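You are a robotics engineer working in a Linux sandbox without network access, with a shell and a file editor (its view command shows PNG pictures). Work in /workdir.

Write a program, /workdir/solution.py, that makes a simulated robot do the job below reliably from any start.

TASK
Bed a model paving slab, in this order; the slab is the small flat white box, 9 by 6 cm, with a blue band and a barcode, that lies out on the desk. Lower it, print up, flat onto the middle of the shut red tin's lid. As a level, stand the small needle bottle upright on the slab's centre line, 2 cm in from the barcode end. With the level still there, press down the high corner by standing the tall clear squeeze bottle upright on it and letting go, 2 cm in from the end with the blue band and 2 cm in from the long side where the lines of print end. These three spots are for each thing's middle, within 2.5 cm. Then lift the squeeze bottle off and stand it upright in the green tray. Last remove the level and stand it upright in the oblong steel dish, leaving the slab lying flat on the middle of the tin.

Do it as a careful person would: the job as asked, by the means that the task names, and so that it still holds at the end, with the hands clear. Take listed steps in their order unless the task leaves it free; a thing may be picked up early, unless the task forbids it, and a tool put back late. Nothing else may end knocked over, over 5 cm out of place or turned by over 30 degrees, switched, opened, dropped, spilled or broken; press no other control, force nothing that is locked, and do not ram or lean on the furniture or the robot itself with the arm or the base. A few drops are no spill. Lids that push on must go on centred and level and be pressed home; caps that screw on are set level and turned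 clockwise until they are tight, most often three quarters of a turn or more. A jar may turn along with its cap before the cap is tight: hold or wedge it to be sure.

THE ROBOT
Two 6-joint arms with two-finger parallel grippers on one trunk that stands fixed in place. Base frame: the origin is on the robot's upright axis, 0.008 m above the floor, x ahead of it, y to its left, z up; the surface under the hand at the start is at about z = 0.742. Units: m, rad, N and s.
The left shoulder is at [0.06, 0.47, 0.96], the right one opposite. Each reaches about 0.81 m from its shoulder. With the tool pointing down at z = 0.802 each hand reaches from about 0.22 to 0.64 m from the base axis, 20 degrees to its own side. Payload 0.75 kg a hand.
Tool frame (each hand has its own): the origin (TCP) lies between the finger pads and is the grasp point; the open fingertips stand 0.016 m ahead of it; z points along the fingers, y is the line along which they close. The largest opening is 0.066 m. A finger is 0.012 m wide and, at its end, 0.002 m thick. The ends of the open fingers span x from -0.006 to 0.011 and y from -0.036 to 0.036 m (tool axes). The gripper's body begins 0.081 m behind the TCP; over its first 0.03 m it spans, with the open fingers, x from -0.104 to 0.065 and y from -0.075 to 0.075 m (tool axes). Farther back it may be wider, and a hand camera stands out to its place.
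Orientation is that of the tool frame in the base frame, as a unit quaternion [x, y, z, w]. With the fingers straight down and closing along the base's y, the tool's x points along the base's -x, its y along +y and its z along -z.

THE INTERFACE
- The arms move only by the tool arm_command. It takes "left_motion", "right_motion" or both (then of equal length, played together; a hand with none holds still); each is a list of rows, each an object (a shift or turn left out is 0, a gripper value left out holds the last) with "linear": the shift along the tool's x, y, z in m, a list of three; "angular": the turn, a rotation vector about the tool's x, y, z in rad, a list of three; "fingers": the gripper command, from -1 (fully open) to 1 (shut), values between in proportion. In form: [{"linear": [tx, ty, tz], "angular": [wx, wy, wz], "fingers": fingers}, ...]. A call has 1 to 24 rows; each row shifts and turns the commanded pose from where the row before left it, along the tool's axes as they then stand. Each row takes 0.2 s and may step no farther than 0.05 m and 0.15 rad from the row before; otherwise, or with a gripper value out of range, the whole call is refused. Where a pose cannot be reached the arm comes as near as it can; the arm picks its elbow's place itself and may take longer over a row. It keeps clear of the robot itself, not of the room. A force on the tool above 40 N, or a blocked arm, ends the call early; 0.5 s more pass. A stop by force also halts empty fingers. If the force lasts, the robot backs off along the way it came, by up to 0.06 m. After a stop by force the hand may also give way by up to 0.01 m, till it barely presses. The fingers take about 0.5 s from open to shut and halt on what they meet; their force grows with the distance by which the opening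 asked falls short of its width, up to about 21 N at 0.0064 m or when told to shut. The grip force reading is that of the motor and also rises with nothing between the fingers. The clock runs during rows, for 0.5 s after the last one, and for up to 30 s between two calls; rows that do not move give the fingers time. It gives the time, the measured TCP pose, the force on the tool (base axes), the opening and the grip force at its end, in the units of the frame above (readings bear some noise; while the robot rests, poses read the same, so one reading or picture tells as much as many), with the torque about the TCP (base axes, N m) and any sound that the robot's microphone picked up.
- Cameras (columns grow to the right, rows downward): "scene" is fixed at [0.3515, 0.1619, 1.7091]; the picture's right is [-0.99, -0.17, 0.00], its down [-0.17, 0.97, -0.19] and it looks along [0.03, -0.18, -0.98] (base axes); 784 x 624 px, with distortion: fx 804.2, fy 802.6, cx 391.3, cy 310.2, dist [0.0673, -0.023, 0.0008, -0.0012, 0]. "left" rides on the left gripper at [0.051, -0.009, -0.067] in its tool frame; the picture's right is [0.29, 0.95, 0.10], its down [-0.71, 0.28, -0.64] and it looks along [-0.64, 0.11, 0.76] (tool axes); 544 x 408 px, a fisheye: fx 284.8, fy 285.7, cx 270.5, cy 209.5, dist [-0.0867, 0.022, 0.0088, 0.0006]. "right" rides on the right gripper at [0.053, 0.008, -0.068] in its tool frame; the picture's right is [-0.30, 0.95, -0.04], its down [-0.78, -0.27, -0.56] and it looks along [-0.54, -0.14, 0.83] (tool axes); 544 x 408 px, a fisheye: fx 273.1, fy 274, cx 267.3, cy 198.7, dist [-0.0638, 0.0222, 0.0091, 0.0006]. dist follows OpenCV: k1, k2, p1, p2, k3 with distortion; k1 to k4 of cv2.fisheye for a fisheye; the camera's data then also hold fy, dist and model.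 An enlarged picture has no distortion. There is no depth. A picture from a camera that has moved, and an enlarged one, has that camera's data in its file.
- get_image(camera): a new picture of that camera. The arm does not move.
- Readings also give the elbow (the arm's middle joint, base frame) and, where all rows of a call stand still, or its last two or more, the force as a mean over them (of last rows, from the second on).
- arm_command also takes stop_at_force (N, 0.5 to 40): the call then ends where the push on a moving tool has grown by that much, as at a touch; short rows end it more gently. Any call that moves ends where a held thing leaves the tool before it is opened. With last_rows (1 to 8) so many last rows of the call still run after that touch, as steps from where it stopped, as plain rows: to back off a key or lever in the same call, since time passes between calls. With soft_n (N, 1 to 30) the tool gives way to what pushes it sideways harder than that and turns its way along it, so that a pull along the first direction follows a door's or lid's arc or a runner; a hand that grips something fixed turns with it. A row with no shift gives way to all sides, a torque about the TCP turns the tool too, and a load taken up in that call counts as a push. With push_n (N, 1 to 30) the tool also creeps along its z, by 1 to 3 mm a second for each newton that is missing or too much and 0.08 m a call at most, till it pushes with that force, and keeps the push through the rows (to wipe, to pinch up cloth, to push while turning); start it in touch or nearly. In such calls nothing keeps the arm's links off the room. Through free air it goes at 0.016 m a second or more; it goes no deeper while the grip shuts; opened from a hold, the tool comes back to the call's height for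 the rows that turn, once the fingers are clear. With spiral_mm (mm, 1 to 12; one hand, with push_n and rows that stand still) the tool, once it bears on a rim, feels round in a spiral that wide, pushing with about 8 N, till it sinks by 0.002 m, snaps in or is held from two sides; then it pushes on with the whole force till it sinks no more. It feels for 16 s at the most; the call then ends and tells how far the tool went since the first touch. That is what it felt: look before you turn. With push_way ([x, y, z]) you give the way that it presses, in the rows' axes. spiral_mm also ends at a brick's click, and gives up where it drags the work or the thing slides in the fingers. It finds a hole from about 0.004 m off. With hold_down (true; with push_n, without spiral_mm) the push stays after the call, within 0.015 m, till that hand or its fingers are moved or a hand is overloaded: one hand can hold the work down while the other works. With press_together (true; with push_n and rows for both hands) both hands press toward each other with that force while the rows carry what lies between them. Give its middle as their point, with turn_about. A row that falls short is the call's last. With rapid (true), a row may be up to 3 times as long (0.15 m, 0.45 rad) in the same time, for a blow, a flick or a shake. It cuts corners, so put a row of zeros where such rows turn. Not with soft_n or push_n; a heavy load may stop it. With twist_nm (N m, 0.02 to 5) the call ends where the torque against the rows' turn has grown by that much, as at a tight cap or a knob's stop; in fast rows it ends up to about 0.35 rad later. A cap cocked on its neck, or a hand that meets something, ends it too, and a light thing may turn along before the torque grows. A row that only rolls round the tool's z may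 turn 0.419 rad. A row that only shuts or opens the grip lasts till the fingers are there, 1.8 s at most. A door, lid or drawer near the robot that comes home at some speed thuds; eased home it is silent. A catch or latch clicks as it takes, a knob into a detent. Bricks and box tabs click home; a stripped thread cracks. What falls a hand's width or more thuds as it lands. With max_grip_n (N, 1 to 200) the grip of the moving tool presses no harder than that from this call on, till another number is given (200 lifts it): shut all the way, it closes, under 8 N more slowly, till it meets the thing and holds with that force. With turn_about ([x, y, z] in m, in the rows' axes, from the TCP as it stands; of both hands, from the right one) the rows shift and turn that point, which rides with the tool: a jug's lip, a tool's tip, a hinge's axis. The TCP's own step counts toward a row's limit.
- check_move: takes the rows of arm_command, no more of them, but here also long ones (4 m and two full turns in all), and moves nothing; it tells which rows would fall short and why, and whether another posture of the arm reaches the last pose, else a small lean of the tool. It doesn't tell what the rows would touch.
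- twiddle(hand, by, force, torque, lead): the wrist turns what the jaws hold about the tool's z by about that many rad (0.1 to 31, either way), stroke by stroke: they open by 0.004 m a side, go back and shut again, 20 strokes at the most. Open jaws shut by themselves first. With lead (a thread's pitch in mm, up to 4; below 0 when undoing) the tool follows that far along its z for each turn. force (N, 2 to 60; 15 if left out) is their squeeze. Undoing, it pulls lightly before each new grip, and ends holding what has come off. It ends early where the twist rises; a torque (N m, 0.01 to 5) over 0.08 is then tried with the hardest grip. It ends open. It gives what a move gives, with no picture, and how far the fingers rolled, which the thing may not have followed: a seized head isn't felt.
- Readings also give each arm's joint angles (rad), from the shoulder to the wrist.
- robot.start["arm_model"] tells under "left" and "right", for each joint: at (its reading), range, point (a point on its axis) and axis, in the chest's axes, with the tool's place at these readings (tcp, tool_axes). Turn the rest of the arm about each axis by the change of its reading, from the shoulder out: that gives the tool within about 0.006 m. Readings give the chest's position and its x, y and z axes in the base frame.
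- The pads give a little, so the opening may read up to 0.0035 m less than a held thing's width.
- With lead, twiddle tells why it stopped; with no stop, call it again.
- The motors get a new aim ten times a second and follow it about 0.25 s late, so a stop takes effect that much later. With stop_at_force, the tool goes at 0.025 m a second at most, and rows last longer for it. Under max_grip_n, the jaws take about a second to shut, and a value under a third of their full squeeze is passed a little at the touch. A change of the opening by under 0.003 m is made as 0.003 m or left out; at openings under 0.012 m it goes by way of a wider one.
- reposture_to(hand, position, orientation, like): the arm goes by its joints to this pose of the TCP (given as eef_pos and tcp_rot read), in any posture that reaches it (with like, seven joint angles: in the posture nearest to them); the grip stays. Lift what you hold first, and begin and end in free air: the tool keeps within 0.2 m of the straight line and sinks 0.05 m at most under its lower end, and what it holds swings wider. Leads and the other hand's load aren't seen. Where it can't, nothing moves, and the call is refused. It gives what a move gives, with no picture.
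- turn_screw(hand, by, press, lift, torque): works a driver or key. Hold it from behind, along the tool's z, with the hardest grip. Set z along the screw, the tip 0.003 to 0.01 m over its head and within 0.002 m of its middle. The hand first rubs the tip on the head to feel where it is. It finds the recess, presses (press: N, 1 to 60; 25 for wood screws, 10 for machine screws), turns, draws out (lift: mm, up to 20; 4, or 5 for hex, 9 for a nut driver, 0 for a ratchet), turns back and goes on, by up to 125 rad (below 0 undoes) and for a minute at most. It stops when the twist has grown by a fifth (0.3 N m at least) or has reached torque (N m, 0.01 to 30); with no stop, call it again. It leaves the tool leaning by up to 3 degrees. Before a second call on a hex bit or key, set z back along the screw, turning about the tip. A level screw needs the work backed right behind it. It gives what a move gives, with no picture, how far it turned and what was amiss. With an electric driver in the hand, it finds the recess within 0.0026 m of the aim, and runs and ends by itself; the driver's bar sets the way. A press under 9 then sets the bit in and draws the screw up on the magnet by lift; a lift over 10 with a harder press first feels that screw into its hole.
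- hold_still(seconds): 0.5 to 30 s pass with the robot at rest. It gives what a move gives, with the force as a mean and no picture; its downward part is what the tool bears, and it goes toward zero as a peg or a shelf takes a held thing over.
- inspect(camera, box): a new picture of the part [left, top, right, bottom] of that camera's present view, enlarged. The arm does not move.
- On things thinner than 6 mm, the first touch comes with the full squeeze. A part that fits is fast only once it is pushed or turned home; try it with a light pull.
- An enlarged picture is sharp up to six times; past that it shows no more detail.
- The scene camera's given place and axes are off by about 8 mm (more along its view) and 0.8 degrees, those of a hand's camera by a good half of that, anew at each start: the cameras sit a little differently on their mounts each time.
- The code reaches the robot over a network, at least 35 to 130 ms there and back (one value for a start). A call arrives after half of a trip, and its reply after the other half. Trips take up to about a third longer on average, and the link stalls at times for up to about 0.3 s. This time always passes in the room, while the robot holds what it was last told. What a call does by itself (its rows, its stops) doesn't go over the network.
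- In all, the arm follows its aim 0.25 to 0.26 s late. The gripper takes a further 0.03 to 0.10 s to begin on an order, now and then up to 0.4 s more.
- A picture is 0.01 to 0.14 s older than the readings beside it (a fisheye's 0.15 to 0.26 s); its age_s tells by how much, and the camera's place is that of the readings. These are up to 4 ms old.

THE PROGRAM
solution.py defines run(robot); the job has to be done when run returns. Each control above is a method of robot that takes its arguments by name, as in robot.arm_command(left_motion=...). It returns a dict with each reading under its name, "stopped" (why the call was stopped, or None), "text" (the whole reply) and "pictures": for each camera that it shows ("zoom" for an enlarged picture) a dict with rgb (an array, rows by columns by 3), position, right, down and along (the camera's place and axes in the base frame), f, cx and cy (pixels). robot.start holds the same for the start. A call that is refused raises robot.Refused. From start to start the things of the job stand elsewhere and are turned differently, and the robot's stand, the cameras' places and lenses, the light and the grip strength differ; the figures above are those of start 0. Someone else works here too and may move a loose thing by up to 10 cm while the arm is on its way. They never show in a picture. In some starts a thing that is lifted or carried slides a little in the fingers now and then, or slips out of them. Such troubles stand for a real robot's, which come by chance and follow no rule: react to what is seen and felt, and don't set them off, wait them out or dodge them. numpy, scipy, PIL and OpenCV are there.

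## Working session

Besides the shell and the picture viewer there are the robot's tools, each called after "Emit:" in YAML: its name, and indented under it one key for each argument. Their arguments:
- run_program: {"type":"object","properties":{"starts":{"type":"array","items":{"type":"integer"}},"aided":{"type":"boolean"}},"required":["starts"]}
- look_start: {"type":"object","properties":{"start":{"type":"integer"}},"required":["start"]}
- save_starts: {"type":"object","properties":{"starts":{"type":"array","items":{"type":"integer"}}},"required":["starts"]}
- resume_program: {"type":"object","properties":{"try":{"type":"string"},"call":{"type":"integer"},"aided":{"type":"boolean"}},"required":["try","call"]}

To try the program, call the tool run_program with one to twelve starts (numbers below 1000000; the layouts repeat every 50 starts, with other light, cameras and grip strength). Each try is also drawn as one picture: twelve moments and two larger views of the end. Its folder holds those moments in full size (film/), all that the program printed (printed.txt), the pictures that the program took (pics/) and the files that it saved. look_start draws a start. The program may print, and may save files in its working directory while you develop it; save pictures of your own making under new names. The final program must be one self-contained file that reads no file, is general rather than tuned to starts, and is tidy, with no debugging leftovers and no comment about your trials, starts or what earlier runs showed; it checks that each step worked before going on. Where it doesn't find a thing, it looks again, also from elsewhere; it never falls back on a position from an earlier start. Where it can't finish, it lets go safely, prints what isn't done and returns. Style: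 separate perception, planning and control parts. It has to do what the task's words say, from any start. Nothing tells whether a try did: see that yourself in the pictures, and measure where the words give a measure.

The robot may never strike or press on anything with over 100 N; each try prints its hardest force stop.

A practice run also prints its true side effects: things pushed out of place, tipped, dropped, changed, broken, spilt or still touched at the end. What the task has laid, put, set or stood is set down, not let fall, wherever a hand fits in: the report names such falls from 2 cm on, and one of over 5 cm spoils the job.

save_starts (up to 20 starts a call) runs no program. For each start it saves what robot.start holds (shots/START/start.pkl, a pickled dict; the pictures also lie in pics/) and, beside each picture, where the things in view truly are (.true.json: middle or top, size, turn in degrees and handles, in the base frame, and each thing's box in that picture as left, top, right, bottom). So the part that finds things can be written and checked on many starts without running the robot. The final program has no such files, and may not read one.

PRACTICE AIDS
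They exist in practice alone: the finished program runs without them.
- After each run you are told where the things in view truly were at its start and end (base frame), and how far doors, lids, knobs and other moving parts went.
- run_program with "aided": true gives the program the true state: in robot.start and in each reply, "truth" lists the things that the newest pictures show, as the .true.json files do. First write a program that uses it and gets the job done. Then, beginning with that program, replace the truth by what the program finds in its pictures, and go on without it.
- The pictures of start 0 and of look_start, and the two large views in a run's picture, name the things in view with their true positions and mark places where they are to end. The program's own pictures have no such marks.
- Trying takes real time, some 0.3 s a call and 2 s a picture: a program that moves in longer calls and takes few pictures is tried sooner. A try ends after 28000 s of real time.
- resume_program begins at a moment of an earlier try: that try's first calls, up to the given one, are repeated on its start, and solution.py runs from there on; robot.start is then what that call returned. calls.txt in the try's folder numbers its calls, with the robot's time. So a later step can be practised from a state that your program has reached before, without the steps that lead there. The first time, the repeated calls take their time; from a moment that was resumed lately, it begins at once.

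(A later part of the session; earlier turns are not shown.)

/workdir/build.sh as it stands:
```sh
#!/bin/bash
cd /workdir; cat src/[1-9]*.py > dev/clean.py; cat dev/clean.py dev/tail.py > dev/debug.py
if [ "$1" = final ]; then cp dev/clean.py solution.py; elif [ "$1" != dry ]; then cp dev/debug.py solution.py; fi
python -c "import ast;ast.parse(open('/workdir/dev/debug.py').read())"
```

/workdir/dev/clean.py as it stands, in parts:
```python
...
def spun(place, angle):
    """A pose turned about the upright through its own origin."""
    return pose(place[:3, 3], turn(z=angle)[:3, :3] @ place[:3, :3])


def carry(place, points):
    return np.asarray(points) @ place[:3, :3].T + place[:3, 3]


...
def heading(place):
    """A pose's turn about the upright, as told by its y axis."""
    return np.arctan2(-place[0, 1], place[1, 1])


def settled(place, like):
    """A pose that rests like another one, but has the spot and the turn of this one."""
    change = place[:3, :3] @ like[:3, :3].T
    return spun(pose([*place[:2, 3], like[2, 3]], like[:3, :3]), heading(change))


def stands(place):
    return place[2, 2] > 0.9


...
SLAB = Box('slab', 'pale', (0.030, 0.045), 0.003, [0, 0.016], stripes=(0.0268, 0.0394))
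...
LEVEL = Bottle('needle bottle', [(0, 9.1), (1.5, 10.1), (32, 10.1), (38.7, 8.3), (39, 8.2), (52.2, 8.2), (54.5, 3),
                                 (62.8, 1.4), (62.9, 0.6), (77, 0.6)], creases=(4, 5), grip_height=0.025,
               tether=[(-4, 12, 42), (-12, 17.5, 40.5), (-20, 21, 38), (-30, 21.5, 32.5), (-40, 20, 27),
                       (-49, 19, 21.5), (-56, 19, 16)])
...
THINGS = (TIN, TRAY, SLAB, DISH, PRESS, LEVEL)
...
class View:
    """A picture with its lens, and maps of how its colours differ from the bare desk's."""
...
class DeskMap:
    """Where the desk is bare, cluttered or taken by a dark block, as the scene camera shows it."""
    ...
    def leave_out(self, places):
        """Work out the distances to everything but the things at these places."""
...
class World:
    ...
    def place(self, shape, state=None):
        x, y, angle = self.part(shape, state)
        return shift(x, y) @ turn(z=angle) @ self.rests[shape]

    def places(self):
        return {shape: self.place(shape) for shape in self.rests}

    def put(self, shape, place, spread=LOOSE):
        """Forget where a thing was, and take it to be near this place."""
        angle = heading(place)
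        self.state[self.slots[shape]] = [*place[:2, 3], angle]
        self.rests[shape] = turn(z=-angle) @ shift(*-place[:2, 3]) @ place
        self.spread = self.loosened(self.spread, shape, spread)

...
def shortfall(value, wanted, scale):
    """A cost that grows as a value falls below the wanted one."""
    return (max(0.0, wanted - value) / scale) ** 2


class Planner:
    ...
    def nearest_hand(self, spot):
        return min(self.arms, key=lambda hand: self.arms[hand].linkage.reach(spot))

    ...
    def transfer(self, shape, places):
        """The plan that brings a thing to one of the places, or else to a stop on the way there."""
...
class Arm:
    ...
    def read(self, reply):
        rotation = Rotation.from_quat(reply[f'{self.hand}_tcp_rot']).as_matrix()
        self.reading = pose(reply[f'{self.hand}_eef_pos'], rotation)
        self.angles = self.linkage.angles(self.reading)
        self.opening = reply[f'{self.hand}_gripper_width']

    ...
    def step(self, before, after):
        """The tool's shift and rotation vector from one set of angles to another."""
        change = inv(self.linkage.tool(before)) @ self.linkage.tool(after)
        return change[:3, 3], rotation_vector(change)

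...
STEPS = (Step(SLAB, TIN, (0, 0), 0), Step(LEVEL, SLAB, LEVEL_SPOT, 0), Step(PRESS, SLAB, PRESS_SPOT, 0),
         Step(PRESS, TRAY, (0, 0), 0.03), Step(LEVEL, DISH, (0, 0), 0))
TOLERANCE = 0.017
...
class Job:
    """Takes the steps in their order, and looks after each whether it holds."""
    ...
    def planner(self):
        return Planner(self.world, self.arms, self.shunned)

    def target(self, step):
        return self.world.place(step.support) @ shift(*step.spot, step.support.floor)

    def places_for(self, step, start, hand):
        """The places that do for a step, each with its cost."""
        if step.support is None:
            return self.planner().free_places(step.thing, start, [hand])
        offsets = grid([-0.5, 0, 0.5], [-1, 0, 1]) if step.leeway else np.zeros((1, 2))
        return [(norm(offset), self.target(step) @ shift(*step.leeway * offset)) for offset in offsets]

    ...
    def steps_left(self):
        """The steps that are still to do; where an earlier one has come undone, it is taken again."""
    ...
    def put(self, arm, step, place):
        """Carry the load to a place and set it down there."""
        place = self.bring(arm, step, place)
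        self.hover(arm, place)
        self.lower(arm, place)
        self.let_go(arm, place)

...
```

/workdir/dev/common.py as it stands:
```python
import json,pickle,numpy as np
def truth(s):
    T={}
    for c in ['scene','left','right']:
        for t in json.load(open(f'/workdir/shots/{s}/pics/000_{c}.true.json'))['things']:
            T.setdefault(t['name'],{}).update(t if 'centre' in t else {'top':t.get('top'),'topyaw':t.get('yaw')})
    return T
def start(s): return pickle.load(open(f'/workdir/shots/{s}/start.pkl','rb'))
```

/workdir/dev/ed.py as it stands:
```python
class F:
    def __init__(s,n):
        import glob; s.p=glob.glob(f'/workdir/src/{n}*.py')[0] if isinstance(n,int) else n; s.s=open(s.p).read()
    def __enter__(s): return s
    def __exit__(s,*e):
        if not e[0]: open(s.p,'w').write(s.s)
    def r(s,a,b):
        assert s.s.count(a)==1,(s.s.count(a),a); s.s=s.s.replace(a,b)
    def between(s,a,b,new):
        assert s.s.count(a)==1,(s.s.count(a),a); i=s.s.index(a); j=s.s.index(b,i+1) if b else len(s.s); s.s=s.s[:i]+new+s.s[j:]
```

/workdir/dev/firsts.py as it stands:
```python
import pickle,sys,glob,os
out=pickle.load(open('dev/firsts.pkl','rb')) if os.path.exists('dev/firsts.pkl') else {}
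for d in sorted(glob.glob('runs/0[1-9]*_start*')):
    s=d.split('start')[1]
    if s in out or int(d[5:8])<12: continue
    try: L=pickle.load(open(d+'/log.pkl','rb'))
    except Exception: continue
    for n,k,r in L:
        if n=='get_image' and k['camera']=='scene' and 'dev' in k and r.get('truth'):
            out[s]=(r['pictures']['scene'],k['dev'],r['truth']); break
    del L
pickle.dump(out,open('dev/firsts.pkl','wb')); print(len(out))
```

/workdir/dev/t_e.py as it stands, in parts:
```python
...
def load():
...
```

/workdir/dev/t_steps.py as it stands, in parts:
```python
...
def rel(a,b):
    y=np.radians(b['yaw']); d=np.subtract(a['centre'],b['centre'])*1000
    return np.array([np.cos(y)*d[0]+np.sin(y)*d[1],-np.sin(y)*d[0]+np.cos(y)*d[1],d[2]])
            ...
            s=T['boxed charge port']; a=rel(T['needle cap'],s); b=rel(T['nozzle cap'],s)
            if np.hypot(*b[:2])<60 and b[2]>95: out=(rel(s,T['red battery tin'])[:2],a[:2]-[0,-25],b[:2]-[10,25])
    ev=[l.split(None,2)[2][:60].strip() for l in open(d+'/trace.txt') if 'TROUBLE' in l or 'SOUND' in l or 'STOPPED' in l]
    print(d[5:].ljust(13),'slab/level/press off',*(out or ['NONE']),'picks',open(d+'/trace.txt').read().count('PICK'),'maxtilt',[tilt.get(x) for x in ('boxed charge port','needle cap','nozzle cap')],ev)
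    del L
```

View /workdir/view/c.png

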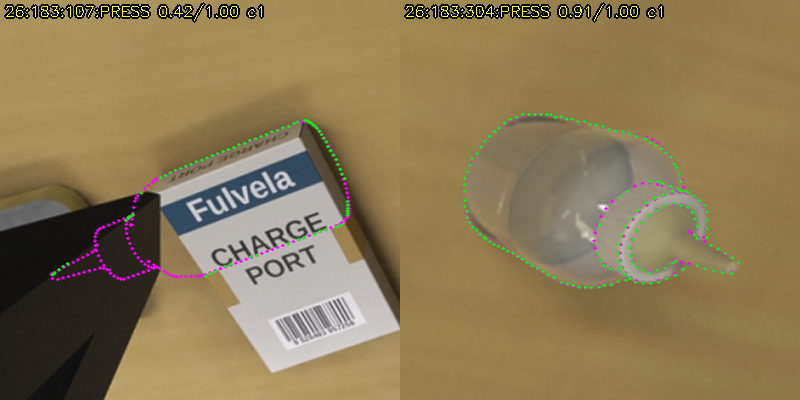

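```bash
cd /workdir && PYTHONPATH=dev python - <<'E'
from ed import F
with F(3) as f:
    f.r("found.visible > 0.45 and self.adopt","found.strength > 0.45 and self.adopt")
E
./build.sh dry
# weakest true adoptions so far
for f in runs/01[6-9]*/trace.txt runs/02[0-6]*/trace.txt; do grep -B1 ADOPT $f | grep " see " | awk -v f=$f '{split($6,a,"/"); printf "%.2f %s %s %s %s\n", a[1]*a[2], f, $4, $5, $6}'; done | sort -n | head -8
python - <<'E'
import ast,re,collections
s=open('/workdir/dev/clean.py').read(); t=ast.parse(s)
words=collections.Counter(re.findall(r'\w+',re.sub(r'""".*?"""|#[^\n]*','',s,flags=re.S)))
defs=[n.name for n in ast.walk(t) if isinstance(n,(ast.FunctionDef,ast.ClassDef))]
print('unused defs',[d for d in set(defs) if words[d]<=defs.count(d) and not d.startswith('__')])
st={n.attr for n in ast.walk(t) if isinstance(n,ast.Attribute) and isinstance(n.ctx,ast.Store)}
ld={n.attr for n in ast.walk(t) if isinstance(n,ast.Attribute) and isinstance(n.ctx,ast.Load)}
print('unused attrs',st-ld)
nl={n.id for n in ast.walk(t) if isinstance(n,ast.Name) and isinstance(n.ctx,ast.Load)}
print('unused names',{n.id for n in ast.walk(t) if isinstance(n,ast.Name) and isinstance(n.ctx,ast.Store)}-nl-ld)
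for f in ast.walk(t):
    if isinstance(f,ast.FunctionDef):
        l={n.id for n in ast.walk(f) if isinstance(n,ast.Name) and isinstance(n.ctx,ast.Load)}
        u=({a.arg for a in f.args.args}|{n.id for n in ast.walk(f) if isinstance(n,ast.Name) and isinstance(n.ctx,ast.Store)})-l-{'_','self'}
        if u: print(f.name,u)
print('long',[i+1 for i,l in enumerate(s.splitlines()) if len(l)>120], len(s.splitlines()))
print(re.findall(r'(?i).*(?:truth|trial|debug|start \d|pickle|open\().*',s))
E
sed -n '250,$p' src/1_shapes.py
```

```text
0.33 runs/026_start183/trace.txt left squ 0.68/0.49
0.35 runs/026_start183/trace.txt left squ 0.70/0.50
0.52 runs/026_start186/trace.txt left sla 0.95/0.55
0.57 runs/026_start184/trace.txt right sla 0.90/0.63
0.71 runs/024_start168/trace.txt scene gre 1.00/0.71
0.71 runs/025_start181/trace.txt scene nee 0.71/1.00
0.73 runs/017_start34/trace.txt right nee 0.73/1.00
0.76 runs/023_start150/trace.txt scene nee 0.76/1.00
unused defs []
unused attrs set()
unused names {'_', 'level_away'}
steps_left {'level_away'}
long [] 1722
['    for _ in range(3):  # the best of many trial poses set the middle and the spread of the next ones', '            trials = middle + draws @ np.linalg.cholesky(spread).T', '            scores = agreement(view, pixels + np.tensordot(trials - start, slopes, 1), normals).mean(axis=1)', '            best = trials[np.argsort(0.004 * np.sum(trials ** 2, axis=1) - scores)[:30]]']
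        self.sides = np.repeat([[0, 1, 0], UP, [-1, 0, 0]], (10, 5, 10), axis=0) * mirror

    def outline(self, eye):
        return self.points, outward(self.points, self.tangents, self.sides, eye)

    edges = outline


def finger_points(side, opening):
    """Points along the edges of one finger, which widens toward the gripper's body."""
    back, across, out = grid([0, 0.008, 0.016, 0.028, 0.04, 0.055, 0.07, 0.085, 0.097], [-1, 0, 1], [0, 1]).T
    return FINGERTIPS + np.c_[across * (0.005 + 0.23 * back),
                              side * (opening / 2 + out * (0.003 + 0.41 * back)), -back]


BODY_POINTS = np.concatenate([
    grid([-0.03, 0, 0.03], np.linspace(-0.075, 0.075, 9), [-0.081]),  # palm
    grid([-0.04, 0, 0.04], [-0.1, -0.085, 0.085, 0.1], [-0.105]),  # the fingers' rails
    grid([-0.104, -0.085, -0.065, -0.045], [-0.035, -0.012, 0.012, 0.035], [-0.081, -0.13]),  # motor
    circle(8) * 0.045 - 0.15 * UP, circle(8) * 0.045 - 0.2 * UP])  # wrist


def hand_points(lens, opening):
    """Points all over a gripper whose camera has the pose lens, in the tool frame."""
    housing = carry(lens, grid([-0.013, 0, 0.013], [-0.013, 0, 0.013], [-0.024, 0.002]))
    return np.r_[finger_points(1, opening), finger_points(-1, opening), BODY_POINTS, housing]


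class Linkage:
    """An arm's geometry, with the angles: swing, upper arm, elbow, forearm roll, wrist, tool roll."""
    LOW = np.array([-2.9, -1.2, 0.55, -2.6, 0.25, -2.9])
    HIGH = np.array([2.9, 1.35, 2.7, 2.6, 2.12, 2.9])

    def __init__(self, model, chest):
        points = np.array(model['point'])
        self.shoulder = points[1] + chest
        self.upper, self.fore = norm(points[3] - points[1]), norm(points[5] - points[3])
        self.hand = norm(np.array(model['tcp']) - points[5])

    def frames(self, angles):
        """The poses of the elbow, the wrist and the tool."""
        swing, upper, elbow, twist, wrist, roll = angles
        at_elbow = pose(self.shoulder) @ turn(z=swing) @ turn(y=upper) @ shift(z=self.upper)
        at_wrist = at_elbow @ turn(y=elbow) @ shift(z=self.fore)
        return at_elbow, at_wrist, at_wrist @ turn(z=twist) @ turn(y=wrist) @ turn(z=roll) @ shift(z=self.hand)

    def tool(self, angles):
        return self.frames(angles)[2]

    def angles(self, tool):
        x, y, z = tool[:3, 3] - self.hand * tool[:3, 2] - self.shoulder
        bend = (x * x + y * y + z * z - self.upper ** 2 - self.fore ** 2) / (2 * self.upper * self.fore)
        elbow = np.arccos(np.clip(bend, -1, 1))
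        swing = np.arctan2(y, x)
        upper = (np.arctan2(np.hypot(x, y), z)
                 - np.arctan2(self.fore * np.sin(elbow), self.upper + self.fore * np.cos(elbow)))
        rest = turn(y=-upper - elbow) @ turn(z=-swing) @ tool
        return np.array([swing, upper, elbow, np.arctan2(rest[1, 2], rest[0, 2]),
                         np.arccos(np.clip(rest[2, 2], -1, 1)), np.arctan2(rest[2, 1], -rest[2, 0])])

    def reach(self, spots):
        """The level distance of spots from the shoulder."""
        return norm(spots[..., :2] - self.shoulder[:2], axis=-1)

    def allows(self, angles):
        return bool(np.all(angles > self.LOW) and np.all(angles < self.HIGH))
```

```bash
cd /workdir && python - <<'E'
s=open('dev/t_steps.py').read()
s=s.replace("b[:2]-[10,25])","b[:2]-[10,25],'whole %.0f'%np.hypot(*(rel(T['needle bottle'],s)[:2]-[0,-25])))")
s=s.replace("'slab/level/press off',","")
open('dev/t_steps.py','w').write(s)
E
OMP_NUM_THREADS=1 python dev/t_steps.py 25 | cut -c1-75; ls dev; cat dev/t_plan.py 2>/dev/null | head -60
```

```text
025_start164  [-2. -1.] [-2. -1.] [-1. -0.] whole 26 picks 6 maxtilt [0, 7,
025_start166  [ 5. -3.] [1. 1.] [-1. -0.] whole 26 picks 5 maxtilt [5, 13, 
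025_start167  [-1.  1.] [-0. -1.] [-5.  2.] whole 27 picks 6 maxtilt [1, 25
025_start174  [-0. -1.] [-2. -2.] [-1. -2.] whole 28 picks 7 maxtilt [0, 2,
025_start175  [ 1. -2.] [ 1. -1.] [-0.  0.] whole 24 picks 5 maxtilt [1, 1,
025_start176  [5. 1.] [0. 3.] [-2. -1.] whole 24 picks 5 maxtilt [0, 22, 3]
025_start177  [-1. -1.] [-0. -0.] [-1. -0.] whole 26 picks 8 maxtilt [1, 1,
025_start178  [-2.  2.] [-1. -0.] [-1. -0.] whole 27 picks 7 maxtilt [1, 3,
025_start179  [-4. -6.] [-0.  1.] [-1.  2.] whole 25 picks 6 maxtilt [1, 4,
025_start180  [2. 5.] [-2. -2.] [-1.  2.] whole 27 picks 5 maxtilt [1, 19, 
025_start181  [-0.  4.] [-0.  0.] [-0. -0.] whole 25 picks 5 maxtilt [0, 1,
025_start182  [-1.  3.] [ 0. -1.] [-2. -0.] whole 26 picks 6 maxtilt [6, 30
clean.py
collect.py
common.py
data.py
debug.py
ed.py
exp_ba.py
exp_edges.py
exp_finger.py
exp_kin.py
firsts.pkl
firsts.py
fit_LEVEL.pkl
fit_PRESS.pkl
geo.py
hook_blind.py
hook_drag.py
hook_drop.py
replay.py
show.py
t_164.py
t_164b.py
t_166.py
t_167.py
t_b.py
t_bfit.py
t_box.py
t_cand.py
t_cand2.py
t_e.py
t_ekf.py
t_feel.py
t_fric.py
t_h.py
t_held.py
t_held2.py
t_held3.py
t_held4.py
t_heldstat.py
t_kin.py
t_lag.py
t_lag2.py
t_lag3.py
t_lag4.py
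t_move.py
t_pale.py
t_plan.py
t_prof.py
t_rank.py
t_rankbox.py
t_scene.py
t_sheen.py
t_slide.py
t_steps.py
t_sup.py
t_tin.py
t_z.py
tail.py
tile.py
tr
truecam.py
truestart.pkl
truestart.py
zooms.pkl
import sys,time; sys.path.insert(0,'/workdir/dev')
from common import *; from clean import *
NAME={SLAB:'boxed charge port',TIN:'red battery tin',DISH:'steel parts dish',TRAY:'green ready tray',PRESS:'squeeze bottle',LEVEL:'needle bottle'}
def job(s):
    class R: pass
    R.start=S=start(s); T=truth(s); J=Job(R); W=J.world
    R.get_image=lambda camera:{'pictures':S['pictures']}
    v=J.eyes.scene_view(); ss=[]
    for sh in THINGS:
        t=T[NAME[sh]]; c=np.array(t.get('centre') or t['top']); yaw=np.radians(t.get('yaw',t.get('topyaw')) or 0)
        if sh is LEVEL: c=c+turn(z=yaw)[:3,:3]@[.0245,-.0063,0]
        W.put(sh,shift(*c[:2])@turn(z=yaw),[.001,.001,.02]); ss+=J.eyes.near(v,sh,W.place(sh),.045)
    W.absorb(v,ss); W.desk=DeskMap(v,W.camera(v))
    hid=v.sample('hidden',v.pixels(carry(inv(W.camera(v)),np.pad(W.desk.spots,((0,0),(0,0),(0,1))))))>0
    W.desk.bare|=hid&(W.desk.top>0); W.desk.leave_out(W.places())
    return J
if __name__=='__main__':
  for s in map(int,sys.argv[1:]):
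    J=job(s); out='%2d'%s; t0=time.time()
    for i in range(9):
        L=J.steps_left()
        if not L: break
        p=J.planner().transfer(L[0].thing,J.places_for(L[0]))
        if not p.hand: out+=' | NONE '+L[0].thing.name; break
        out+=' | %s%s %s %.1f l%.0f'%(L[0].thing.name[:3],'' if p.place[2,3]>0 else '*',p.hand[0],p.cost,np.degrees(np.arccos(-p.grip[2,2])))
        J.world.put(L[0].thing,p.place)
    print(out,'%.0fs'%(time.time()-t0),flush=True)
```

```bash
cd /workdir && cp dev/clean.py /tmp/before.py && PYTHONPATH=dev python - <<'E'
from ed import F
with F(1) as f:
    f.r("""the share of its edges that must show
""","""the share of its edges that must show
    middle = np.zeros(3)
""")
    f.r("""        self.hull = np.r_[self.body, self.tether]
""","""        self.hull = np.r_[self.body, self.tether]
        self.middle = (self.hull.min(axis=0) + self.hull.max(axis=0)) * [0.5, 0.5, 0]  # with a tether, off the axis
""")
with F(2) as f:
    f.r("the best of many trial poses set","the best of many guessed poses set")
    f.r("trials = middle","guesses = middle")
    f.r("np.tensordot(trials - start","np.tensordot(guesses - start")
    f.r("best = trials[np.argsort(0.004 * np.sum(trials ** 2","best = guesses[np.argsort(0.004 * np.sum(guesses ** 2")
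with F(4) as f:
    f.r("""                goal = spun(place, heading(start) - heading(place) + angle)
""","""                goal = spun(place, heading(start) - heading(place) + angle)
                goal[:2, 3] -= 0.4 * goal[:2, :3] @ shape.middle  # both its foot and its middle come near the spot
""")
    f.r("""        \"\"\"The needle bottle's stiff tether has to clear the flat things and leave the slab's blue end free.\"\"\"
""","""        \"\"\"The needle bottle and its stiff tether have to clear the flat things and the slab's blue end.\"\"\"
""")
    f.r("""            cost += shortfall(norm(knots[-1] - spot), 0.11, 0.025)
""","""            cost += shortfall(norm(knots[-1] - spot), 0.1, 0.025) + shortfall(norm(place[:3, 3] - spot), 0.05, 0.008)
""")
with F(6) as f:
    f.r("TOLERANCE = 0.017","TOLERANCE = 0.021")
    f.r("""        off = (place - self.target(step))[:3, 3]
        return stands(place) and abs(off[2]) < 0.003 and norm(off) < TOLERANCE + step.leeway
""","""        foot, middle = carry(place, [np.zeros(3), step.thing.middle]) - self.target(step)[:3, 3]
        return stands(place) and abs(foot[2]) < 0.003 and max(norm(foot), norm(middle)) < TOLERANCE + step.leeway
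""")
    f.r("bedded, levelled, pressing, press_away, level_away = map(self.holds, STEPS)","bedded, levelled, pressing, press_away = map(self.holds, STEPS[:4])")
E
./build.sh; OMP_NUM_THREADS=1 python dev/firsts.py
cat > dev/t_plan.py <<'E'
import sys,pickle,importlib; sys.path[:0]=['/workdir/dev','/tmp']
globals().update(vars(importlib.import_module(sys.argv[1])))
F=pickle.load(open('/workdir/dev/firsts.pkl','rb')); out={}; yaw=[]
for s,(P,dev,T) in F.items():
    if len(dev['places'])<6: continue
    T={t['name']:t for t in T if 'centre' in t}
    yaw.append((round(abs((np.degrees(heading(dev['places']['needle bottle']))-T['needle bottle']['yaw']+180)%360-180)),s))
    if int(s)%50 in out: continue
    class R: start=pickle.load(open(f'/workdir/shots/{int(s)%50}/start.pkl','rb'))
    J=Job(R); W=J.world; W.state[0]=dev['desk']
    for sh in THINGS: W.put(sh,dev['places'][sh.name])
    W.desk=DeskMap(View(P,'scene'),dev['camera']); W.desk.leave_out(W.places()); row=[]
    for i in range(10):
        L=J.steps_left()
        if not L: break
        st=W.place(L[0].thing); pl=J.planner()
        if L[0].thing is SLAB: W.put(SLAB,settled(spun(J.target(L[0]),heading(st)-heading(J.target(L[0]))),J.target(L[0]))); continue
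        p=pl.transfer(L[0].thing,J.places_for(L[0],st,pl.nearest_hand(st[:3,3])))
        row.append(round(float(p.cost),1))
        if not p.hand: break
        W.put(L[0].thing,p.place)
    out[int(s)%50]=row
pickle.dump(out,open(f'/tmp/plan_{sys.argv[1]}.pkl','wb')); print('tether yaw errors',len(yaw),sorted(yaw)[-5:],LEVEL.__dict__.get('middle'))
E
OMP_NUM_THREADS=1 python dev/t_plan.py before & OMP_NUM_THREADS=1 python dev/t_plan.py clean; wait
python - <<'E'
import pickle
a,b=[pickle.load(open(f'/tmp/plan_{n}.pkl','rb')) for n in('before','clean')]
print(len(a),sum(map(sum,a.values())),sum(map(sum,b.values())),sum(map(len,a.values())),sum(map(len,b.values())))
for k in sorted(a,key=lambda k:sum(a[k])-sum(b[k]))[:6]: print(k,a[k],b[k])
E
```

```text
72
tether yaw errors 64 [(3, '7'), (4, '2'), (4, '35'), (4, '39'), (5, '37')] None
tether yaw errors 64 [(3, '7'), (4, '2'), (4, '35'), (4, '39'), (5, '37')] [-0.02295  0.0057   0.     ]
40 345.4 351.90000000000003 171 171
27 [4.4, 0.3, 0.1, 0.4, 4.3, 0.1] [5.0, 0.7, 0.1, 0.5, 7.7]
36 [5.0, 0.1, 0.0, 0.6, 5.6] [5.5, 0.6, 0.0, 0.7, 5.7]
29 [4.3, 0.3, 0.0, 0.3, 2.4] [4.8, 0.8, 0.0, 0.4, 2.5]
9 [2.0, 0.0, 0.2, 1.8] [2.6, 0.0, 0.2, 2.2]
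39 [5.6, 0.0, 0.0, 2.9] [6.3, 0.0, 0.0, 3.2]
3 [4.3, 0.1, 0.0, 0.3, 2.9] [4.8, 0.6, 0.0, 0.2, 3.0]
```

Emit:
run_program:
  starts: [187,188,189,200,201,202,203,204,205,206]
  aided: true

```text
start 187: the program ran to its end; ended at 342 s after 180 calls; force stops 0; side effects: none; picture: runs/027_start187/film.png
truly, at the start (base frame, m): boxed charge port middle [0.404, -0.274, 0.758], turned 89.0 degrees; red battery tin middle [0.356, -0.035, 0.768], turned -17.0 degrees; needle bottle middle [0.405, -0.391, 0.774], turned 96.0 degrees; squeeze bottle middle [0.466, 0.079, 0.793], turned 98.0 degrees; green ready tray top [0.584, 0.149, 0.751], turned 76.0 degrees; steel parts dish top [0.299, -0.229, 0.751], turned 77.0 degrees; nozzle cap middle [0.466, 0.079, 0.845], turned 98.0 degrees; battery tin lid middle [0.355, -0.038, 0.787], turned to -0.0 degrees (shut 0.0, open 100.0); needle cap middle [0.408, -0.366, 0.809], turned 96.0 degrees; black desk speaker middle [0.562, -0.015, 0.806], turned 120.0 degrees; steel parts dish middle [0.299, -0.229, 0.756], turned 77.0 degrees; large box lid middle [0.575, -0.39, 0.825], turned to 103.9 degrees (shut 0.0, open 104.0); small box lid middle [0.565, -0.483, 0.826], turned to 103.9 degrees (shut 0.0, open 104.0); black flex cable middle [0.544, -0.187, 0.765], turned 96.0 degrees; small parts bag middle [0.547, -0.186, 0.764], its own corners [[0.564, -0.23, 0.764], [0.578, -0.151, 0.764], [0.53, -0.143, 0.764], [0.517, -0.221, 0.764]], 100% lying open; green ready tray middle [0.584, 0.149, 0.76], turned 76.0 degrees
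truly, at the end (base frame, m): boxed charge port middle [0.357, -0.033, 0.795], turned 89.0 degrees; red battery tin middle [0.356, -0.035, 0.768], turned -17.0 degrees; needle bottle middle [0.294, -0.243, 0.775], turned 94.0 degrees; squeeze bottle middle [0.583, 0.15, 0.795], turned 113.0 degrees; green ready tray top [0.584, 0.149, 0.751], turned 76.0 degrees; steel parts dish top [0.299, -0.229, 0.751], turned 77.0 degrees; needle cap middle [0.298, -0.218, 0.81], turned 94.0 degrees; steel parts dish middle [0.299, -0.229, 0.756], turned 77.0 degrees
truly, parts that move: battery tin lid turns from 0 (shut) to 100 (open) degrees: -0 at the start, -0 to -0 on the way, -0 at the end; large box lid turns from 0 (shut) to 104 (open) degrees: 103.9 at the start, 103.9 to 103.9 on the way, 103.9 at the end; small box lid turns from 0 (shut) to 104 (open) degrees: 103.9 at the start, 103.9 to 103.9 on the way, 103.9 at the end
Done.
calls 181 clock 341.7 cpu 29

start 188: the program ran to its end; ended at 345 s after 178 calls; force stops 0; side effects: none; picture: runs/027_start188/film.png
truly, at the start (base frame, m): boxed charge port middle [0.508, 0.129, 0.749], turned 93.0 degrees; red battery tin middle [0.333, 0.099, 0.759], turned -84.0 degrees; needle bottle middle [0.469, -0.011, 0.765], turned 79.0 degrees; squeeze bottle middle [0.372, 0.263, 0.784], turned -67.0 degrees; green ready tray top [0.58, 0.329, 0.743], turned 97.0 degrees; steel parts dish top [0.396, -0.085, 0.743], turned 79.0 degrees; nozzle cap middle [0.372, 0.263, 0.837], turned -67.0 degrees; battery tin lid middle [0.331, 0.099, 0.778], turned to -0.0 degrees (shut 0.0, open 100.0); steel parts dish middle [0.396, -0.085, 0.747], turned 79.0 degrees; needle cap middle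 [0.48, 0.012, 0.8], turned 79.0 degrees; green ready tray middle [0.58, 0.329, 0.751], turned 97.0 degrees; black desk speaker middle [0.609, 0.171, 0.773], turned 100.0 degrees; screen warming plate middle [0.58, 0.534, 0.773], turned 97.0 degrees; black flex cable middle [0.622, -0.008, 0.757], turned 108.0 degrees; small parts bag middle [0.625, -0.007, 0.756], its own corners [[0.651, -0.045, 0.756], [0.647, 0.034, 0.756], [0.599, 0.032, 0.756], [0.603, -0.048, 0.756]], 100% lying open; glass solvent dish middle [0.73, 0.239, 0.753], turned 110.0 degrees
truly, at the end (base frame, m): boxed charge port middle [0.334, 0.093, 0.787], turned 93.0 degrees; red battery tin middle [0.333, 0.099, 0.759], turned -84.0 degrees; needle bottle middle [0.404, -0.098, 0.767], turned 139.0 degrees; squeeze bottle middle [0.585, 0.328, 0.786], turned -53.0 degrees; green ready tray top [0.58, 0.329, 0.743], turned 97.0 degrees; steel parts dish top [0.396, -0.085, 0.743], turned 79.0 degrees; battery tin lid middle [0.331, 0.098, 0.778], turned to -0.0 degrees (shut 0.0, open 100.0)
truly, parts that move: battery tin lid turns from 0 (shut) to 100 (open) degrees: -0 at the start, -0 to -0 on the way, -0 at the end; large box lid turns from 0 (shut) to 104 (open) degrees: 103.9 at the start, 103.9 to 103.9 on the way, 103.9 at the end
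Done.
calls 179 clock 344.2 cpu 29

start 189: the program ran to its end; ended at 395 s after 195 calls; force stops 0; side effects: none; picture: runs/027_start189/film.png
truly, at the start (base frame, m): boxed charge port middle [0.379, -0.023, 0.758], turned 95.0 degrees; red battery tin middle [0.42, 0.094, 0.768], turned 4.0 degrees; needle bottle middle [0.483, -0.099, 0.774], turned 111.0 degrees; squeeze bottle middle [0.29, 0.262, 0.793], turned 139.0 degrees; green ready tray top [0.551, 0.304, 0.752], turned 111.0 degrees; steel parts dish top [0.361, -0.12, 0.752], turned 85.0 degrees; nozzle cap middle [0.29, 0.262, 0.846], turned 139.0 degrees; green ready tray middle [0.551, 0.304, 0.76], turned 111.0 degrees; needle cap middle [0.48, -0.074, 0.809], turned 111.0 degrees; steel parts dish middle [0.361, -0.12, 0.756], turned 85.0 degrees; black desk speaker middle [0.579, 0.149, 0.781], turned 116.0 degrees; battery tin lid middle [0.42, 0.092, 0.787], turned to -0.0 degrees (shut 0.0, open 100.0); screen warming plate middle [0.551, 0.515, 0.782], turned 97.0 degrees; glass solvent dish middle [0.687, 0.228, 0.762], turned 106.0 degrees; black flex cable middle [0.595, -0.027, 0.767], turned 109.0 degrees; orange battery lifter middle [0.747, 0.393, 0.753], turned -173.0 degrees
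truly, at the end (base frame, m): boxed charge port middle [0.426, 0.094, 0.796], turned 95.0 degrees; red battery tin middle [0.42, 0.094, 0.768], turned 4.0 degrees; needle bottle middle [0.364, -0.136, 0.776], turned 115.0 degrees; squeeze bottle middle [0.551, 0.306, 0.795], turned 88.0 degrees; steel parts dish top [0.361, -0.12, 0.752], turned 85.0 degrees; needle cap middle [0.359, -0.112, 0.811], turned 115.0 degrees
truly, parts that move: battery tin lid turns from 0 (shut) to 100 (open) degrees: -0 at the start, -0 to -0 on the way, -0 at the end; large box lid turns from 0 (shut) to 104 (open) degrees: 103.9 at the start, 103.9 to 103.9 on the way, 103.9 at the end
Trouble: the left arm stopped (stopped in row 12 (left hand): the held thing left the tool; the commanded pose is now the measured one).
Done.
calls 196 clock 394.0 cpu 81

start 200: the program ran to its end; ended at 337 s after 172 calls; force stops 0; side effects: none; picture: runs/027_start200/film.png
truly, at the start (base frame, m): boxed charge port middle [0.39, -0.031, 0.75], turned 106.0 degrees; red battery tin middle [0.375, 0.096, 0.76], turned 129.0 degrees; needle bottle middle [0.447, -0.158, 0.766], turned 86.0 degrees; squeeze bottle middle [0.385, 0.229, 0.785], turned -57.0 degrees; green ready tray top [0.626, 0.246, 0.743], turned 89.0 degrees; steel parts dish top [0.38, -0.151, 0.743], turned 103.0 degrees; needle cap middle [0.455, -0.134, 0.801], turned 86.0 degrees; nozzle cap middle [0.385, 0.229, 0.837], turned -57.0 degrees; steel parts dish middle [0.38, -0.151, 0.748], turned 103.0 degrees; battery tin lid middle [0.376, 0.097, 0.779], turned to -0.0 degrees (shut 0.0, open 100.0); black flex cable middle [0.608, -0.1, 0.758], turned 101.0 degrees; small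 parts bag middle [0.611, -0.098, 0.757], its own corners [[0.632, -0.14, 0.756], [0.638, -0.06, 0.756], [0.591, -0.057, 0.756], [0.584, -0.136, 0.756]], 100% lying open; black desk speaker middle [0.61, 0.071, 0.772], turned 119.0 degrees; tablet screen middle [0.659, -0.119, 0.754], turned 89.0 degrees; earpiece speaker middle [0.669, -0.13, 0.758], turned 68.0 degrees; large box lid middle [0.659, -0.298, 0.817], turned to 103.9 degrees (shut 0.0, open 104.0)
truly, at the end (base frame, m): boxed charge port middle [0.378, 0.092, 0.787], turned 114.0 degrees; red battery tin middle [0.375, 0.096, 0.76], turned 129.0 degrees; needle bottle middle [0.37, -0.16, 0.767], turned 57.0 degrees; squeeze bottle middle [0.626, 0.247, 0.787], turned -26.0 degrees; green ready tray top [0.626, 0.246, 0.743], turned 89.0 degrees; steel parts dish top [0.38, -0.151, 0.743], turned 103.0 degrees
truly, parts that move: battery tin lid turns from 0 (shut) to 100 (open) degrees: -0 at the start, -0 to -0 on the way, -0 at the end; large box lid turns from 0 (shut) to 104 (open) degrees: 103.9 at the start, 103.9 to 103.9 on the way, 103.9 at the end
Done.
calls 173 clock 336.6 cpu 32

start 201: the program ran to its end; ended at 529 s after 273 calls; force stops 0; side effects: none; picture: runs/027_start201/film.png
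truly, at the start (base frame, m): boxed charge port middle [0.497, -0.108, 0.76], turned 96.0 degrees; red battery tin middle [0.469, 0.158, 0.77], turned 6.0 degrees; needle bottle middle [0.496, -0.21, 0.776], turned 74.0 degrees; squeeze bottle middle [0.421, 0.293, 0.795], turned 74.0 degrees; green ready tray top [0.637, 0.196, 0.754], turned 84.0 degrees; steel parts dish top [0.391, -0.187, 0.753], turned 109.0 degrees; needle cap middle [0.509, -0.188, 0.811], turned 74.0 degrees; steel parts dish middle [0.391, -0.187, 0.758], turned 109.0 degrees; nozzle cap middle [0.421, 0.293, 0.847], turned 74.0 degrees; battery tin lid middle [0.469, 0.155, 0.789], turned to -0.0 degrees (shut 0.0, open 100.0); black flex cable middle [0.632, -0.141, 0.768], turned 101.0 degrees; small parts bag middle [0.635, -0.14, 0.767], its own corners [[0.656, -0.182, 0.767], [0.662, -0.102, 0.767], [0.615, -0.098, 0.766], [0.608, -0.178, 0.766]], 100% lying open; black desk speaker middle [0.64, 0.038, 0.807], turned 140.0 degrees; tablet screen middle [0.683, -0.161, 0.764], turned 89.0 degrees; earpiece speaker middle [0.693, -0.172, 0.768], turned 67.0 degrees; tablet housing middle [0.687, -0.162, 0.757], turned 89.0 degrees
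truly, at the end (base frame, m): boxed charge port middle [0.471, 0.155, 0.798], turned 98.0 degrees; red battery tin middle [0.469, 0.157, 0.77], turned 6.0 degrees; needle bottle middle [0.398, -0.2, 0.777], turned 119.0 degrees; squeeze bottle middle [0.609, 0.199, 0.797], turned 103.0 degrees; green ready tray top [0.637, 0.196, 0.754], turned 84.0 degrees; steel parts dish top [0.391, -0.187, 0.753], turned 109.0 degrees
truly, parts that move: battery tin lid turns from 0 (shut) to 100 (open) degrees: -0 at the start, -0 to -0 on the way, -0 at the end; large box lid turns from 0 (shut) to 104 (open) degrees: 103.9 at the start, 103.9 to 103.9 on the way, 103.9 at the end; warming plate dial turns from 0 (shut) to 270 (open) degrees: 0 at the start, 0 to 0 on the way, 0 at the end
Trouble: the slab has moved.
Done.
calls 274 clock 527.9 cpu 48

start 202: the program ran to its end; ended at 367 s after 180 calls; force stops 0; side effects: none; picture: runs/027_start202/film.png
truly, at the start (base frame, m): boxed charge port middle [0.395, -0.027, 0.759], turned 78.0 degrees; red battery tin middle [0.497, 0.067, 0.769], turned -77.0 degrees; needle bottle middle [0.434, -0.24, 0.775], turned 81.0 degrees; squeeze bottle middle [0.494, 0.274, 0.794], turned 107.0 degrees; green ready tray top [0.64, 0.253, 0.752], turned 97.0 degrees; steel parts dish top [0.387, -0.123, 0.752], turned 94.0 degrees; nozzle cap middle [0.494, 0.274, 0.846], turned 107.0 degrees; battery tin lid middle [0.495, 0.067, 0.788], turned to -0.0 degrees (shut 0.0, open 100.0); needle cap middle [0.444, -0.217, 0.81], turned 81.0 degrees; steel parts dish middle [0.387, -0.123, 0.757], turned 94.0 degrees; green ready tray middle [0.64, 0.253, 0.761], turned 97.0 degrees; black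 desk speaker middle [0.637, 0.082, 0.782], turned 96.0 degrees; black flex cable middle [0.624, -0.089, 0.767], turned 98.0 degrees; small parts bag middle [0.628, -0.088, 0.766], its own corners [[0.646, -0.131, 0.765], [0.657, -0.052, 0.765], [0.61, -0.046, 0.765], [0.598, -0.125, 0.765]], 100% lying open; screen warming plate middle [0.683, 0.451, 0.782], turned 86.0 degrees; glass solvent dish middle [0.759, 0.146, 0.763], turned 58.0 degrees
truly, at the end (base frame, m): boxed charge port middle [0.5, 0.064, 0.796], turned 78.0 degrees; red battery tin middle [0.497, 0.067, 0.769], turned -77.0 degrees; needle bottle middle [0.4, -0.123, 0.776], turned -158.0 degrees; squeeze bottle middle [0.641, 0.25, 0.796], turned 117.0 degrees; steel parts dish top [0.387, -0.123, 0.752], turned 94.0 degrees
truly, parts that move: battery tin lid turns from 0 (shut) to 100 (open) degrees: -0 at the start, -0 to -0 on the way, -0 at the end; large box lid turns from 0 (shut) to 104 (open) degrees: 103.9 at the start, 103.9 to 103.9 on the way, 103.9 at the end; small box lid turns from 0 (shut) to 104 (open) degrees: 103.9 at the start, 103.9 to 103.9 on the way, 103.9 at the end; warming plate dial turns from 0 (shut) to 270 (open) degrees: 0 at the start, 0 to 0 on the way, 0 at the end
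Done.
calls 181 clock 366.4 cpu 33

start 203: the program ran to its end; ended at 383 s after 204 calls; force stops 0; side effects: none; picture: runs/027_start203/film.png
truly, at the start (base frame, m): boxed charge port middle [0.347, 0.002, 0.766], turned 96.0 degrees; red battery tin middle [0.392, 0.135, 0.776], turned -157.0 degrees; needle bottle middle [0.46, -0.134, 0.782], turned 83.0 degrees; squeeze bottle middle [0.389, 0.25, 0.801], turned -53.0 degrees; green ready tray top [0.581, 0.294, 0.759], turned 108.0 degrees; steel parts dish top [0.352, -0.111, 0.759], turned 108.0 degrees; nozzle cap middle [0.389, 0.25, 0.853], turned -53.0 degrees; battery tin lid middle [0.391, 0.137, 0.795], turned to -0.0 degrees (shut 0.0, open 100.0); needle cap middle [0.469, -0.111, 0.817], turned 83.0 degrees; steel parts dish middle [0.352, -0.111, 0.764], turned 108.0 degrees; black desk speaker middle [0.604, 0.138, 0.791], turned 111.0 degrees; green ready tray middle [0.581, 0.294, 0.768], turned 108.0 degrees; black flex cable middle [0.592, -0.04, 0.774], turned 102.0 degrees; small parts bag middle [0.595, -0.039, 0.773], its own corners [[0.617, -0.08, 0.773], [0.621, -0.001, 0.773], [0.573, 0.002, 0.773], [0.569, -0.078, 0.773]], 100% lying open; large box lid middle [0.647, -0.238, 0.833], turned to 103.9 degrees (shut 0.0, open 104.0); tablet screen middle [0.643, -0.059, 0.77], turned 90.0 degrees
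truly, at the end (base frame, m): boxed charge port middle [0.395, 0.131, 0.803], turned 97.0 degrees; red battery tin middle [0.392, 0.135, 0.776], turned -157.0 degrees; needle bottle middle [0.357, -0.127, 0.783], turned 128.0 degrees; squeeze bottle middle [0.582, 0.292, 0.803], turned -54.0 degrees; steel parts dish top [0.352, -0.111, 0.759], turned 108.0 degrees; needle cap middle [0.347, -0.104, 0.818], turned 128.0 degrees
truly, parts that move: battery tin lid turns from 0 (shut) to 100 (open) degrees: -0 at the start, -0 to -0 on the way, -0 at the end; large box lid turns from 0 (shut) to 104 (open) degrees: 103.9 at the start, 103.9 to 103.9 on the way, 103.9 at the end
Done.
calls 205 clock 382.2 cpu 39

start 204: the program ran to its end; ended at 344 s after 174 calls; force stops 0; side effects: none; picture: runs/027_start204/film.png
truly, at the start (base frame, m): boxed charge port middle [0.448, -0.194, 0.758], turned 74.0 degrees; red battery tin middle [0.364, 0.024, 0.768], turned -7.0 degrees; needle bottle middle [0.43, -0.283, 0.774], turned 67.0 degrees; squeeze bottle middle [0.364, 0.229, 0.793], turned -43.0 degrees; green ready tray top [0.653, 0.16, 0.752], turned 80.0 degrees; steel parts dish top [0.346, -0.206, 0.751], turned 92.0 degrees; needle cap middle [0.445, -0.262, 0.809], turned 67.0 degrees; steel parts dish middle [0.346, -0.206, 0.756], turned 92.0 degrees; battery tin lid middle [0.364, 0.022, 0.787], turned to -0.0 degrees (shut 0.0, open 100.0); black flex cable middle [0.597, -0.186, 0.766], turned 95.0 degrees; small parts bag middle [0.6, -0.186, 0.765], its own corners [[0.616, -0.229, 0.765], [0.631, -0.151, 0.765], [0.584, -0.142, 0.764], [0.569, -0.22, 0.764]], 100% lying open; nozzle cap middle [0.364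, 0.229, 0.846], turned -43.0 degrees; large box lid middle [0.626, -0.39, 0.826], turned to 103.9 degrees (shut 0.0, open 104.0); tablet screen middle [0.646, -0.212, 0.762], turned 83.0 degrees; earpiece speaker middle [0.654, -0.224, 0.766], turned 61.0 degrees; tablet housing middle [0.65, -0.214, 0.755], turned 83.0 degrees
truly, at the end (base frame, m): boxed charge port middle [0.367, 0.027, 0.796], turned 82.0 degrees; red battery tin middle [0.365, 0.024, 0.768], turned -7.0 degrees; needle bottle middle [0.36, -0.194, 0.775], turned -128.0 degrees; squeeze bottle middle [0.627, 0.179, 0.795], turned -28.0 degrees; green ready tray top [0.653, 0.16, 0.752], turned 80.0 degrees; steel parts dish top [0.346, -0.205, 0.751], turned 92.0 degrees; needle cap middle [0.34, -0.209, 0.811], turned -128.0 degrees; steel parts dish middle [0.346, -0.205, 0.756], turned 92.0 degrees
truly, parts that move: battery tin lid turns from 0 (shut) to 100 (open) degrees: -0 at the start, -0 to -0 on the way, -0 at the end; large box lid turns from 0 (shut) to 104 (open) degrees: 103.9 at the start, 103.9 to 103.9 on the way, 103.9 at the end; small box lid turns from 0 (shut) to 104 (open) degrees: 104 at the start, 104 to 104 on the way, 104 at the end
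Done.
calls 175 clock 343.6 cpu 30

start 205: the program ran to its end; ended at 363 s after 180 calls; force stops 0; side effects: none; picture: runs/027_start205/film.png
truly, at the start (base frame, m): boxed charge port middle [0.413, -0.073, 0.753], turned 87.0 degrees; red battery tin middle [0.514, 0.041, 0.763], turned 39.0 degrees; needle bottle middle [0.466, -0.306, 0.769], turned 104.0 degrees; squeeze bottle middle [0.466, 0.211, 0.788], turned 87.0 degrees; green ready tray top [0.647, 0.185, 0.747], turned 69.0 degrees; steel parts dish top [0.382, -0.182, 0.746], turned 99.0 degrees; nozzle cap middle [0.466, 0.211, 0.84], turned 87.0 degrees; needle cap middle [0.466, -0.281, 0.804], turned 104.0 degrees; steel parts dish middle [0.382, -0.182, 0.751], turned 99.0 degrees; battery tin lid middle [0.515, 0.039, 0.782], turned to -0.0 degrees (shut 0.0, open 100.0); black flex cable middle [0.615, -0.146, 0.761], turned 97.0 degrees; small parts bag middle [0.619, -0.145, 0.76], its own corners [[0.636, -0.188, 0.76], [0.649, -0.109, 0.76], [0.601, -0.102, 0.76], [0.589, -0.181, 0.76]], 100% lying open; large box lid middle [0.651, -0.348, 0.82], turned to 103.9 degrees (shut 0.0, open 104.0); black desk speaker middle [0.638, 0.025, 0.779], turned 89.0 degrees; tablet screen middle [0.665, -0.17, 0.757], turned 85.0 degrees; earpiece speaker middle [0.674, -0.181, 0.762], turned 63.0 degrees
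truly, at the end (base frame, m): boxed charge port middle [0.517, 0.037, 0.791], turned 87.0 degrees; red battery tin middle [0.514, 0.041, 0.763], turned 39.0 degrees; needle bottle middle [0.367, -0.173, 0.77], turned -16.0 degrees; squeeze bottle middle [0.621, 0.196, 0.79], turned 58.0 degrees; green ready tray top [0.647, 0.185, 0.747], turned 69.0 degrees; steel parts dish top [0.382, -0.182, 0.746], turned 99.0 degrees; needle cap middle [0.389, -0.185, 0.805], turned -16.0 degrees
truly, parts that move: battery tin lid turns from 0 (shut) to 100 (open) degrees: -0 at the start, -0 to -0 on the way, -0 at the end; large box lid turns from 0 (shut) to 104 (open) degrees: 103.9 at the start, 103.9 to 103.9 on the way, 103.9 at the end; small box lid turns from 0 (shut) to 104 (open) degrees: 103.9 at the start, 103.9 to 103.9 on the way, 103.9 at the end
Done.
calls 181 clock 362.5 cpu 32

start 206: the program ran to its end; ended at 342 s after 174 calls; force stops 0; side effects: none; picture: runs/027_start206/film.png
truly, at the start (base frame, m): boxed charge port middle [0.452, -0.038, 0.749], turned 109.0 degrees; red battery tin middle [0.378, 0.067, 0.759], turned 112.0 degrees; needle bottle middle [0.458, -0.274, 0.765], turned 106.0 degrees; squeeze bottle middle [0.374, 0.265, 0.784], turned -85.0 degrees; green ready tray top [0.562, 0.221, 0.743], turned 83.0 degrees; steel parts dish top [0.344, -0.173, 0.743], turned 79.0 degrees; nozzle cap middle [0.374, 0.265, 0.837], turned -85.0 degrees; battery tin lid middle [0.38, 0.068, 0.778], turned to -0.0 degrees (shut 0.0, open 100.0); needle cap middle [0.457, -0.249, 0.8], turned 106.0 degrees; steel parts dish middle [0.344, -0.173, 0.747], turned 79.0 degrees; black desk speaker middle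 [0.57, 0.047, 0.774], turned 34.0 degrees; green ready tray middle [0.562, 0.221, 0.751], turned 83.0 degrees; black flex cable middle [0.572, -0.12, 0.758], turned 102.0 degrees; small parts bag middle [0.575, -0.119, 0.756], its own corners [[0.597, -0.161, 0.756], [0.602, -0.081, 0.756], [0.554, -0.078, 0.756], [0.549, -0.158, 0.756]], 100% lying open; large box lid middle [0.627, -0.318, 0.817], turned to 103.9 degrees (shut 0.0, open 104.0); tablet screen middle [0.624, -0.139, 0.754], turned 90.0 degrees
truly, at the end (base frame, m): boxed charge port middle [0.375, 0.077, 0.787], turned 110.0 degrees; red battery tin middle [0.378, 0.067, 0.759], turned 112.0 degrees; needle bottle middle [0.329, -0.163, 0.767], turned -14.0 degrees; squeeze bottle middle [0.568, 0.22, 0.786], turned -69.0 degrees; green ready tray top [0.562, 0.221, 0.743], turned 83.0 degrees; steel parts dish top [0.344, -0.173, 0.743], turned 79.0 degrees; needle cap middle [0.351, -0.174, 0.802], turned -14.0 degrees; steel parts dish middle [0.344, -0.173, 0.747], turned 79.0 degrees
truly, parts that move: battery tin lid turns from 0 (shut) to 100 (open) degrees: -0 at the start, -0 to -0 on the way, -0 at the end; large box lid turns from 0 (shut) to 104 (open) degrees: 103.9 at the start, 103.9 to 103.9 on the way, 103.9 at the end; small box lid turns from 0 (shut) to 104 (open) degrees: 103.9 at the start, 103.9 to 103.9 on the way, 103.9 at the end
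Done.
calls 175 clock 341.5 cpu 33
```

```bash
cd /workdir && OMP_NUM_THREADS=1 python dev/t_steps.py 27 | cut -c1-90; grep -n "STOPPED" runs/027_start189/trace.txt | cut -c1-60; n=$(grep STOPPED runs/027_start189/trace.txt | awk '{print $1}'); dev/tr 27 189 $((n-2)) $((n+26)) 'go \|reach\|see ' | cut -c1-120 | head -24
```

```text
027_start187  [0. 2.] [11.  5.] [-0.  0.] whole 13 picks 5 maxtilt [1, 1, 2] []
027_start188  [6. 0.] [9. 3.] [-1. -1.] whole 16 picks 5 maxtilt [1, 1, 0] []
027_start189  [ 6. -0.] [-6.  6.] [-2.  3.] whole 18 picks 6 maxtilt [1, 23, 91] ['STOPPED
027_start200  [-5.  0.] [10. -1.] [-1.  2.] whole 15 picks 5 maxtilt [1, 6, 2] []
027_start201  [ 2. -2.] [8. 3.] [-0. -0.] whole 17 picks 9 maxtilt [1, 0, 2] ['TROUBLE the
027_start202  [4. 2.] [-7.  6.] [ 0. -1.] whole 16 picks 5 maxtilt [1, 29, 0] []
027_start203  [-1.  5.] [7. 3.] [-1.  1.] whole 17 picks 6 maxtilt [1, 1, 1] []
027_start204  [2. 3.] [-5.  4.] [1. 1.] whole 19 picks 5 maxtilt [1, 6, 6] []
027_start205  [-0. -5.] [-3.  6.] [-1. -2.] whole 19 picks 5 maxtilt [0, 24, 1] []
027_start206  [10. -1.] [-6.  6.] [-0. -1.] whole 17 picks 5 maxtilt [1, 19, 1] []
139: 90  174.2 STOPPED stopped in row 12 (left hand): the he
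88 TRUE nozzle cap [0.29,0.261,0.876] yaw 135.0 tilt 1
89 held [0.6,0.2,2.0]
89 PUT red[-2,3] gre[-2,4] ste[-1,4] sla[0,3] nee[-1,3]
90 TRUE nozzle cap [0.355,0.366,0.769] yaw 150.0 tilt 90
90 STOPPED stopped in row 12 (left hand): the held thing left the tool; the commanded pose is now the measured one
90 SOUND heard: thud
90 TROUBLE the left arm stopped (stopped in row 12 (left hand): the held thing left the tool; the commanded pose is now 
90 RECOVER red[-2,3] gre[-2,4] ste[-1,4] sla[0,3] nee[-1,3]
91 fingers (0,) 0.0 [306.5,244.9,203.2]
92 fingers (0.046,3) 0.0461 [306.5,244.9,203.2]
94 fingers (0.066,) 0.0659 [306.3,245.6,240.3]
107 ADOPT squeeze bottle [306.9,286.5,19.0] yaw 60
107 survey missing [] desk 0.7496 red[-1,3] gre[-2,4] ste[-1,4] sla[0,4] nee[-1,3] squ[-48,-80]
107 TAKE red[-1,3] gre[-2,4] ste[-1,4] sla[0,4] nee[-1,3] squ[-48,-80]
107 PLAN squeeze bottle left cost 4.7 ('lean 60',[-1.7,0.0,37.0],'from',[306.9,286.5,19.0],'to',[398.0,105.2,54.0])
107 PICK red[-1,3] gre[-2,4] ste[-1,4] sla[0,4] nee[-1,3] squ[-48,-80]
111 fingers (0.066,) 0.0659 [353.9,366.2,115.2]
```

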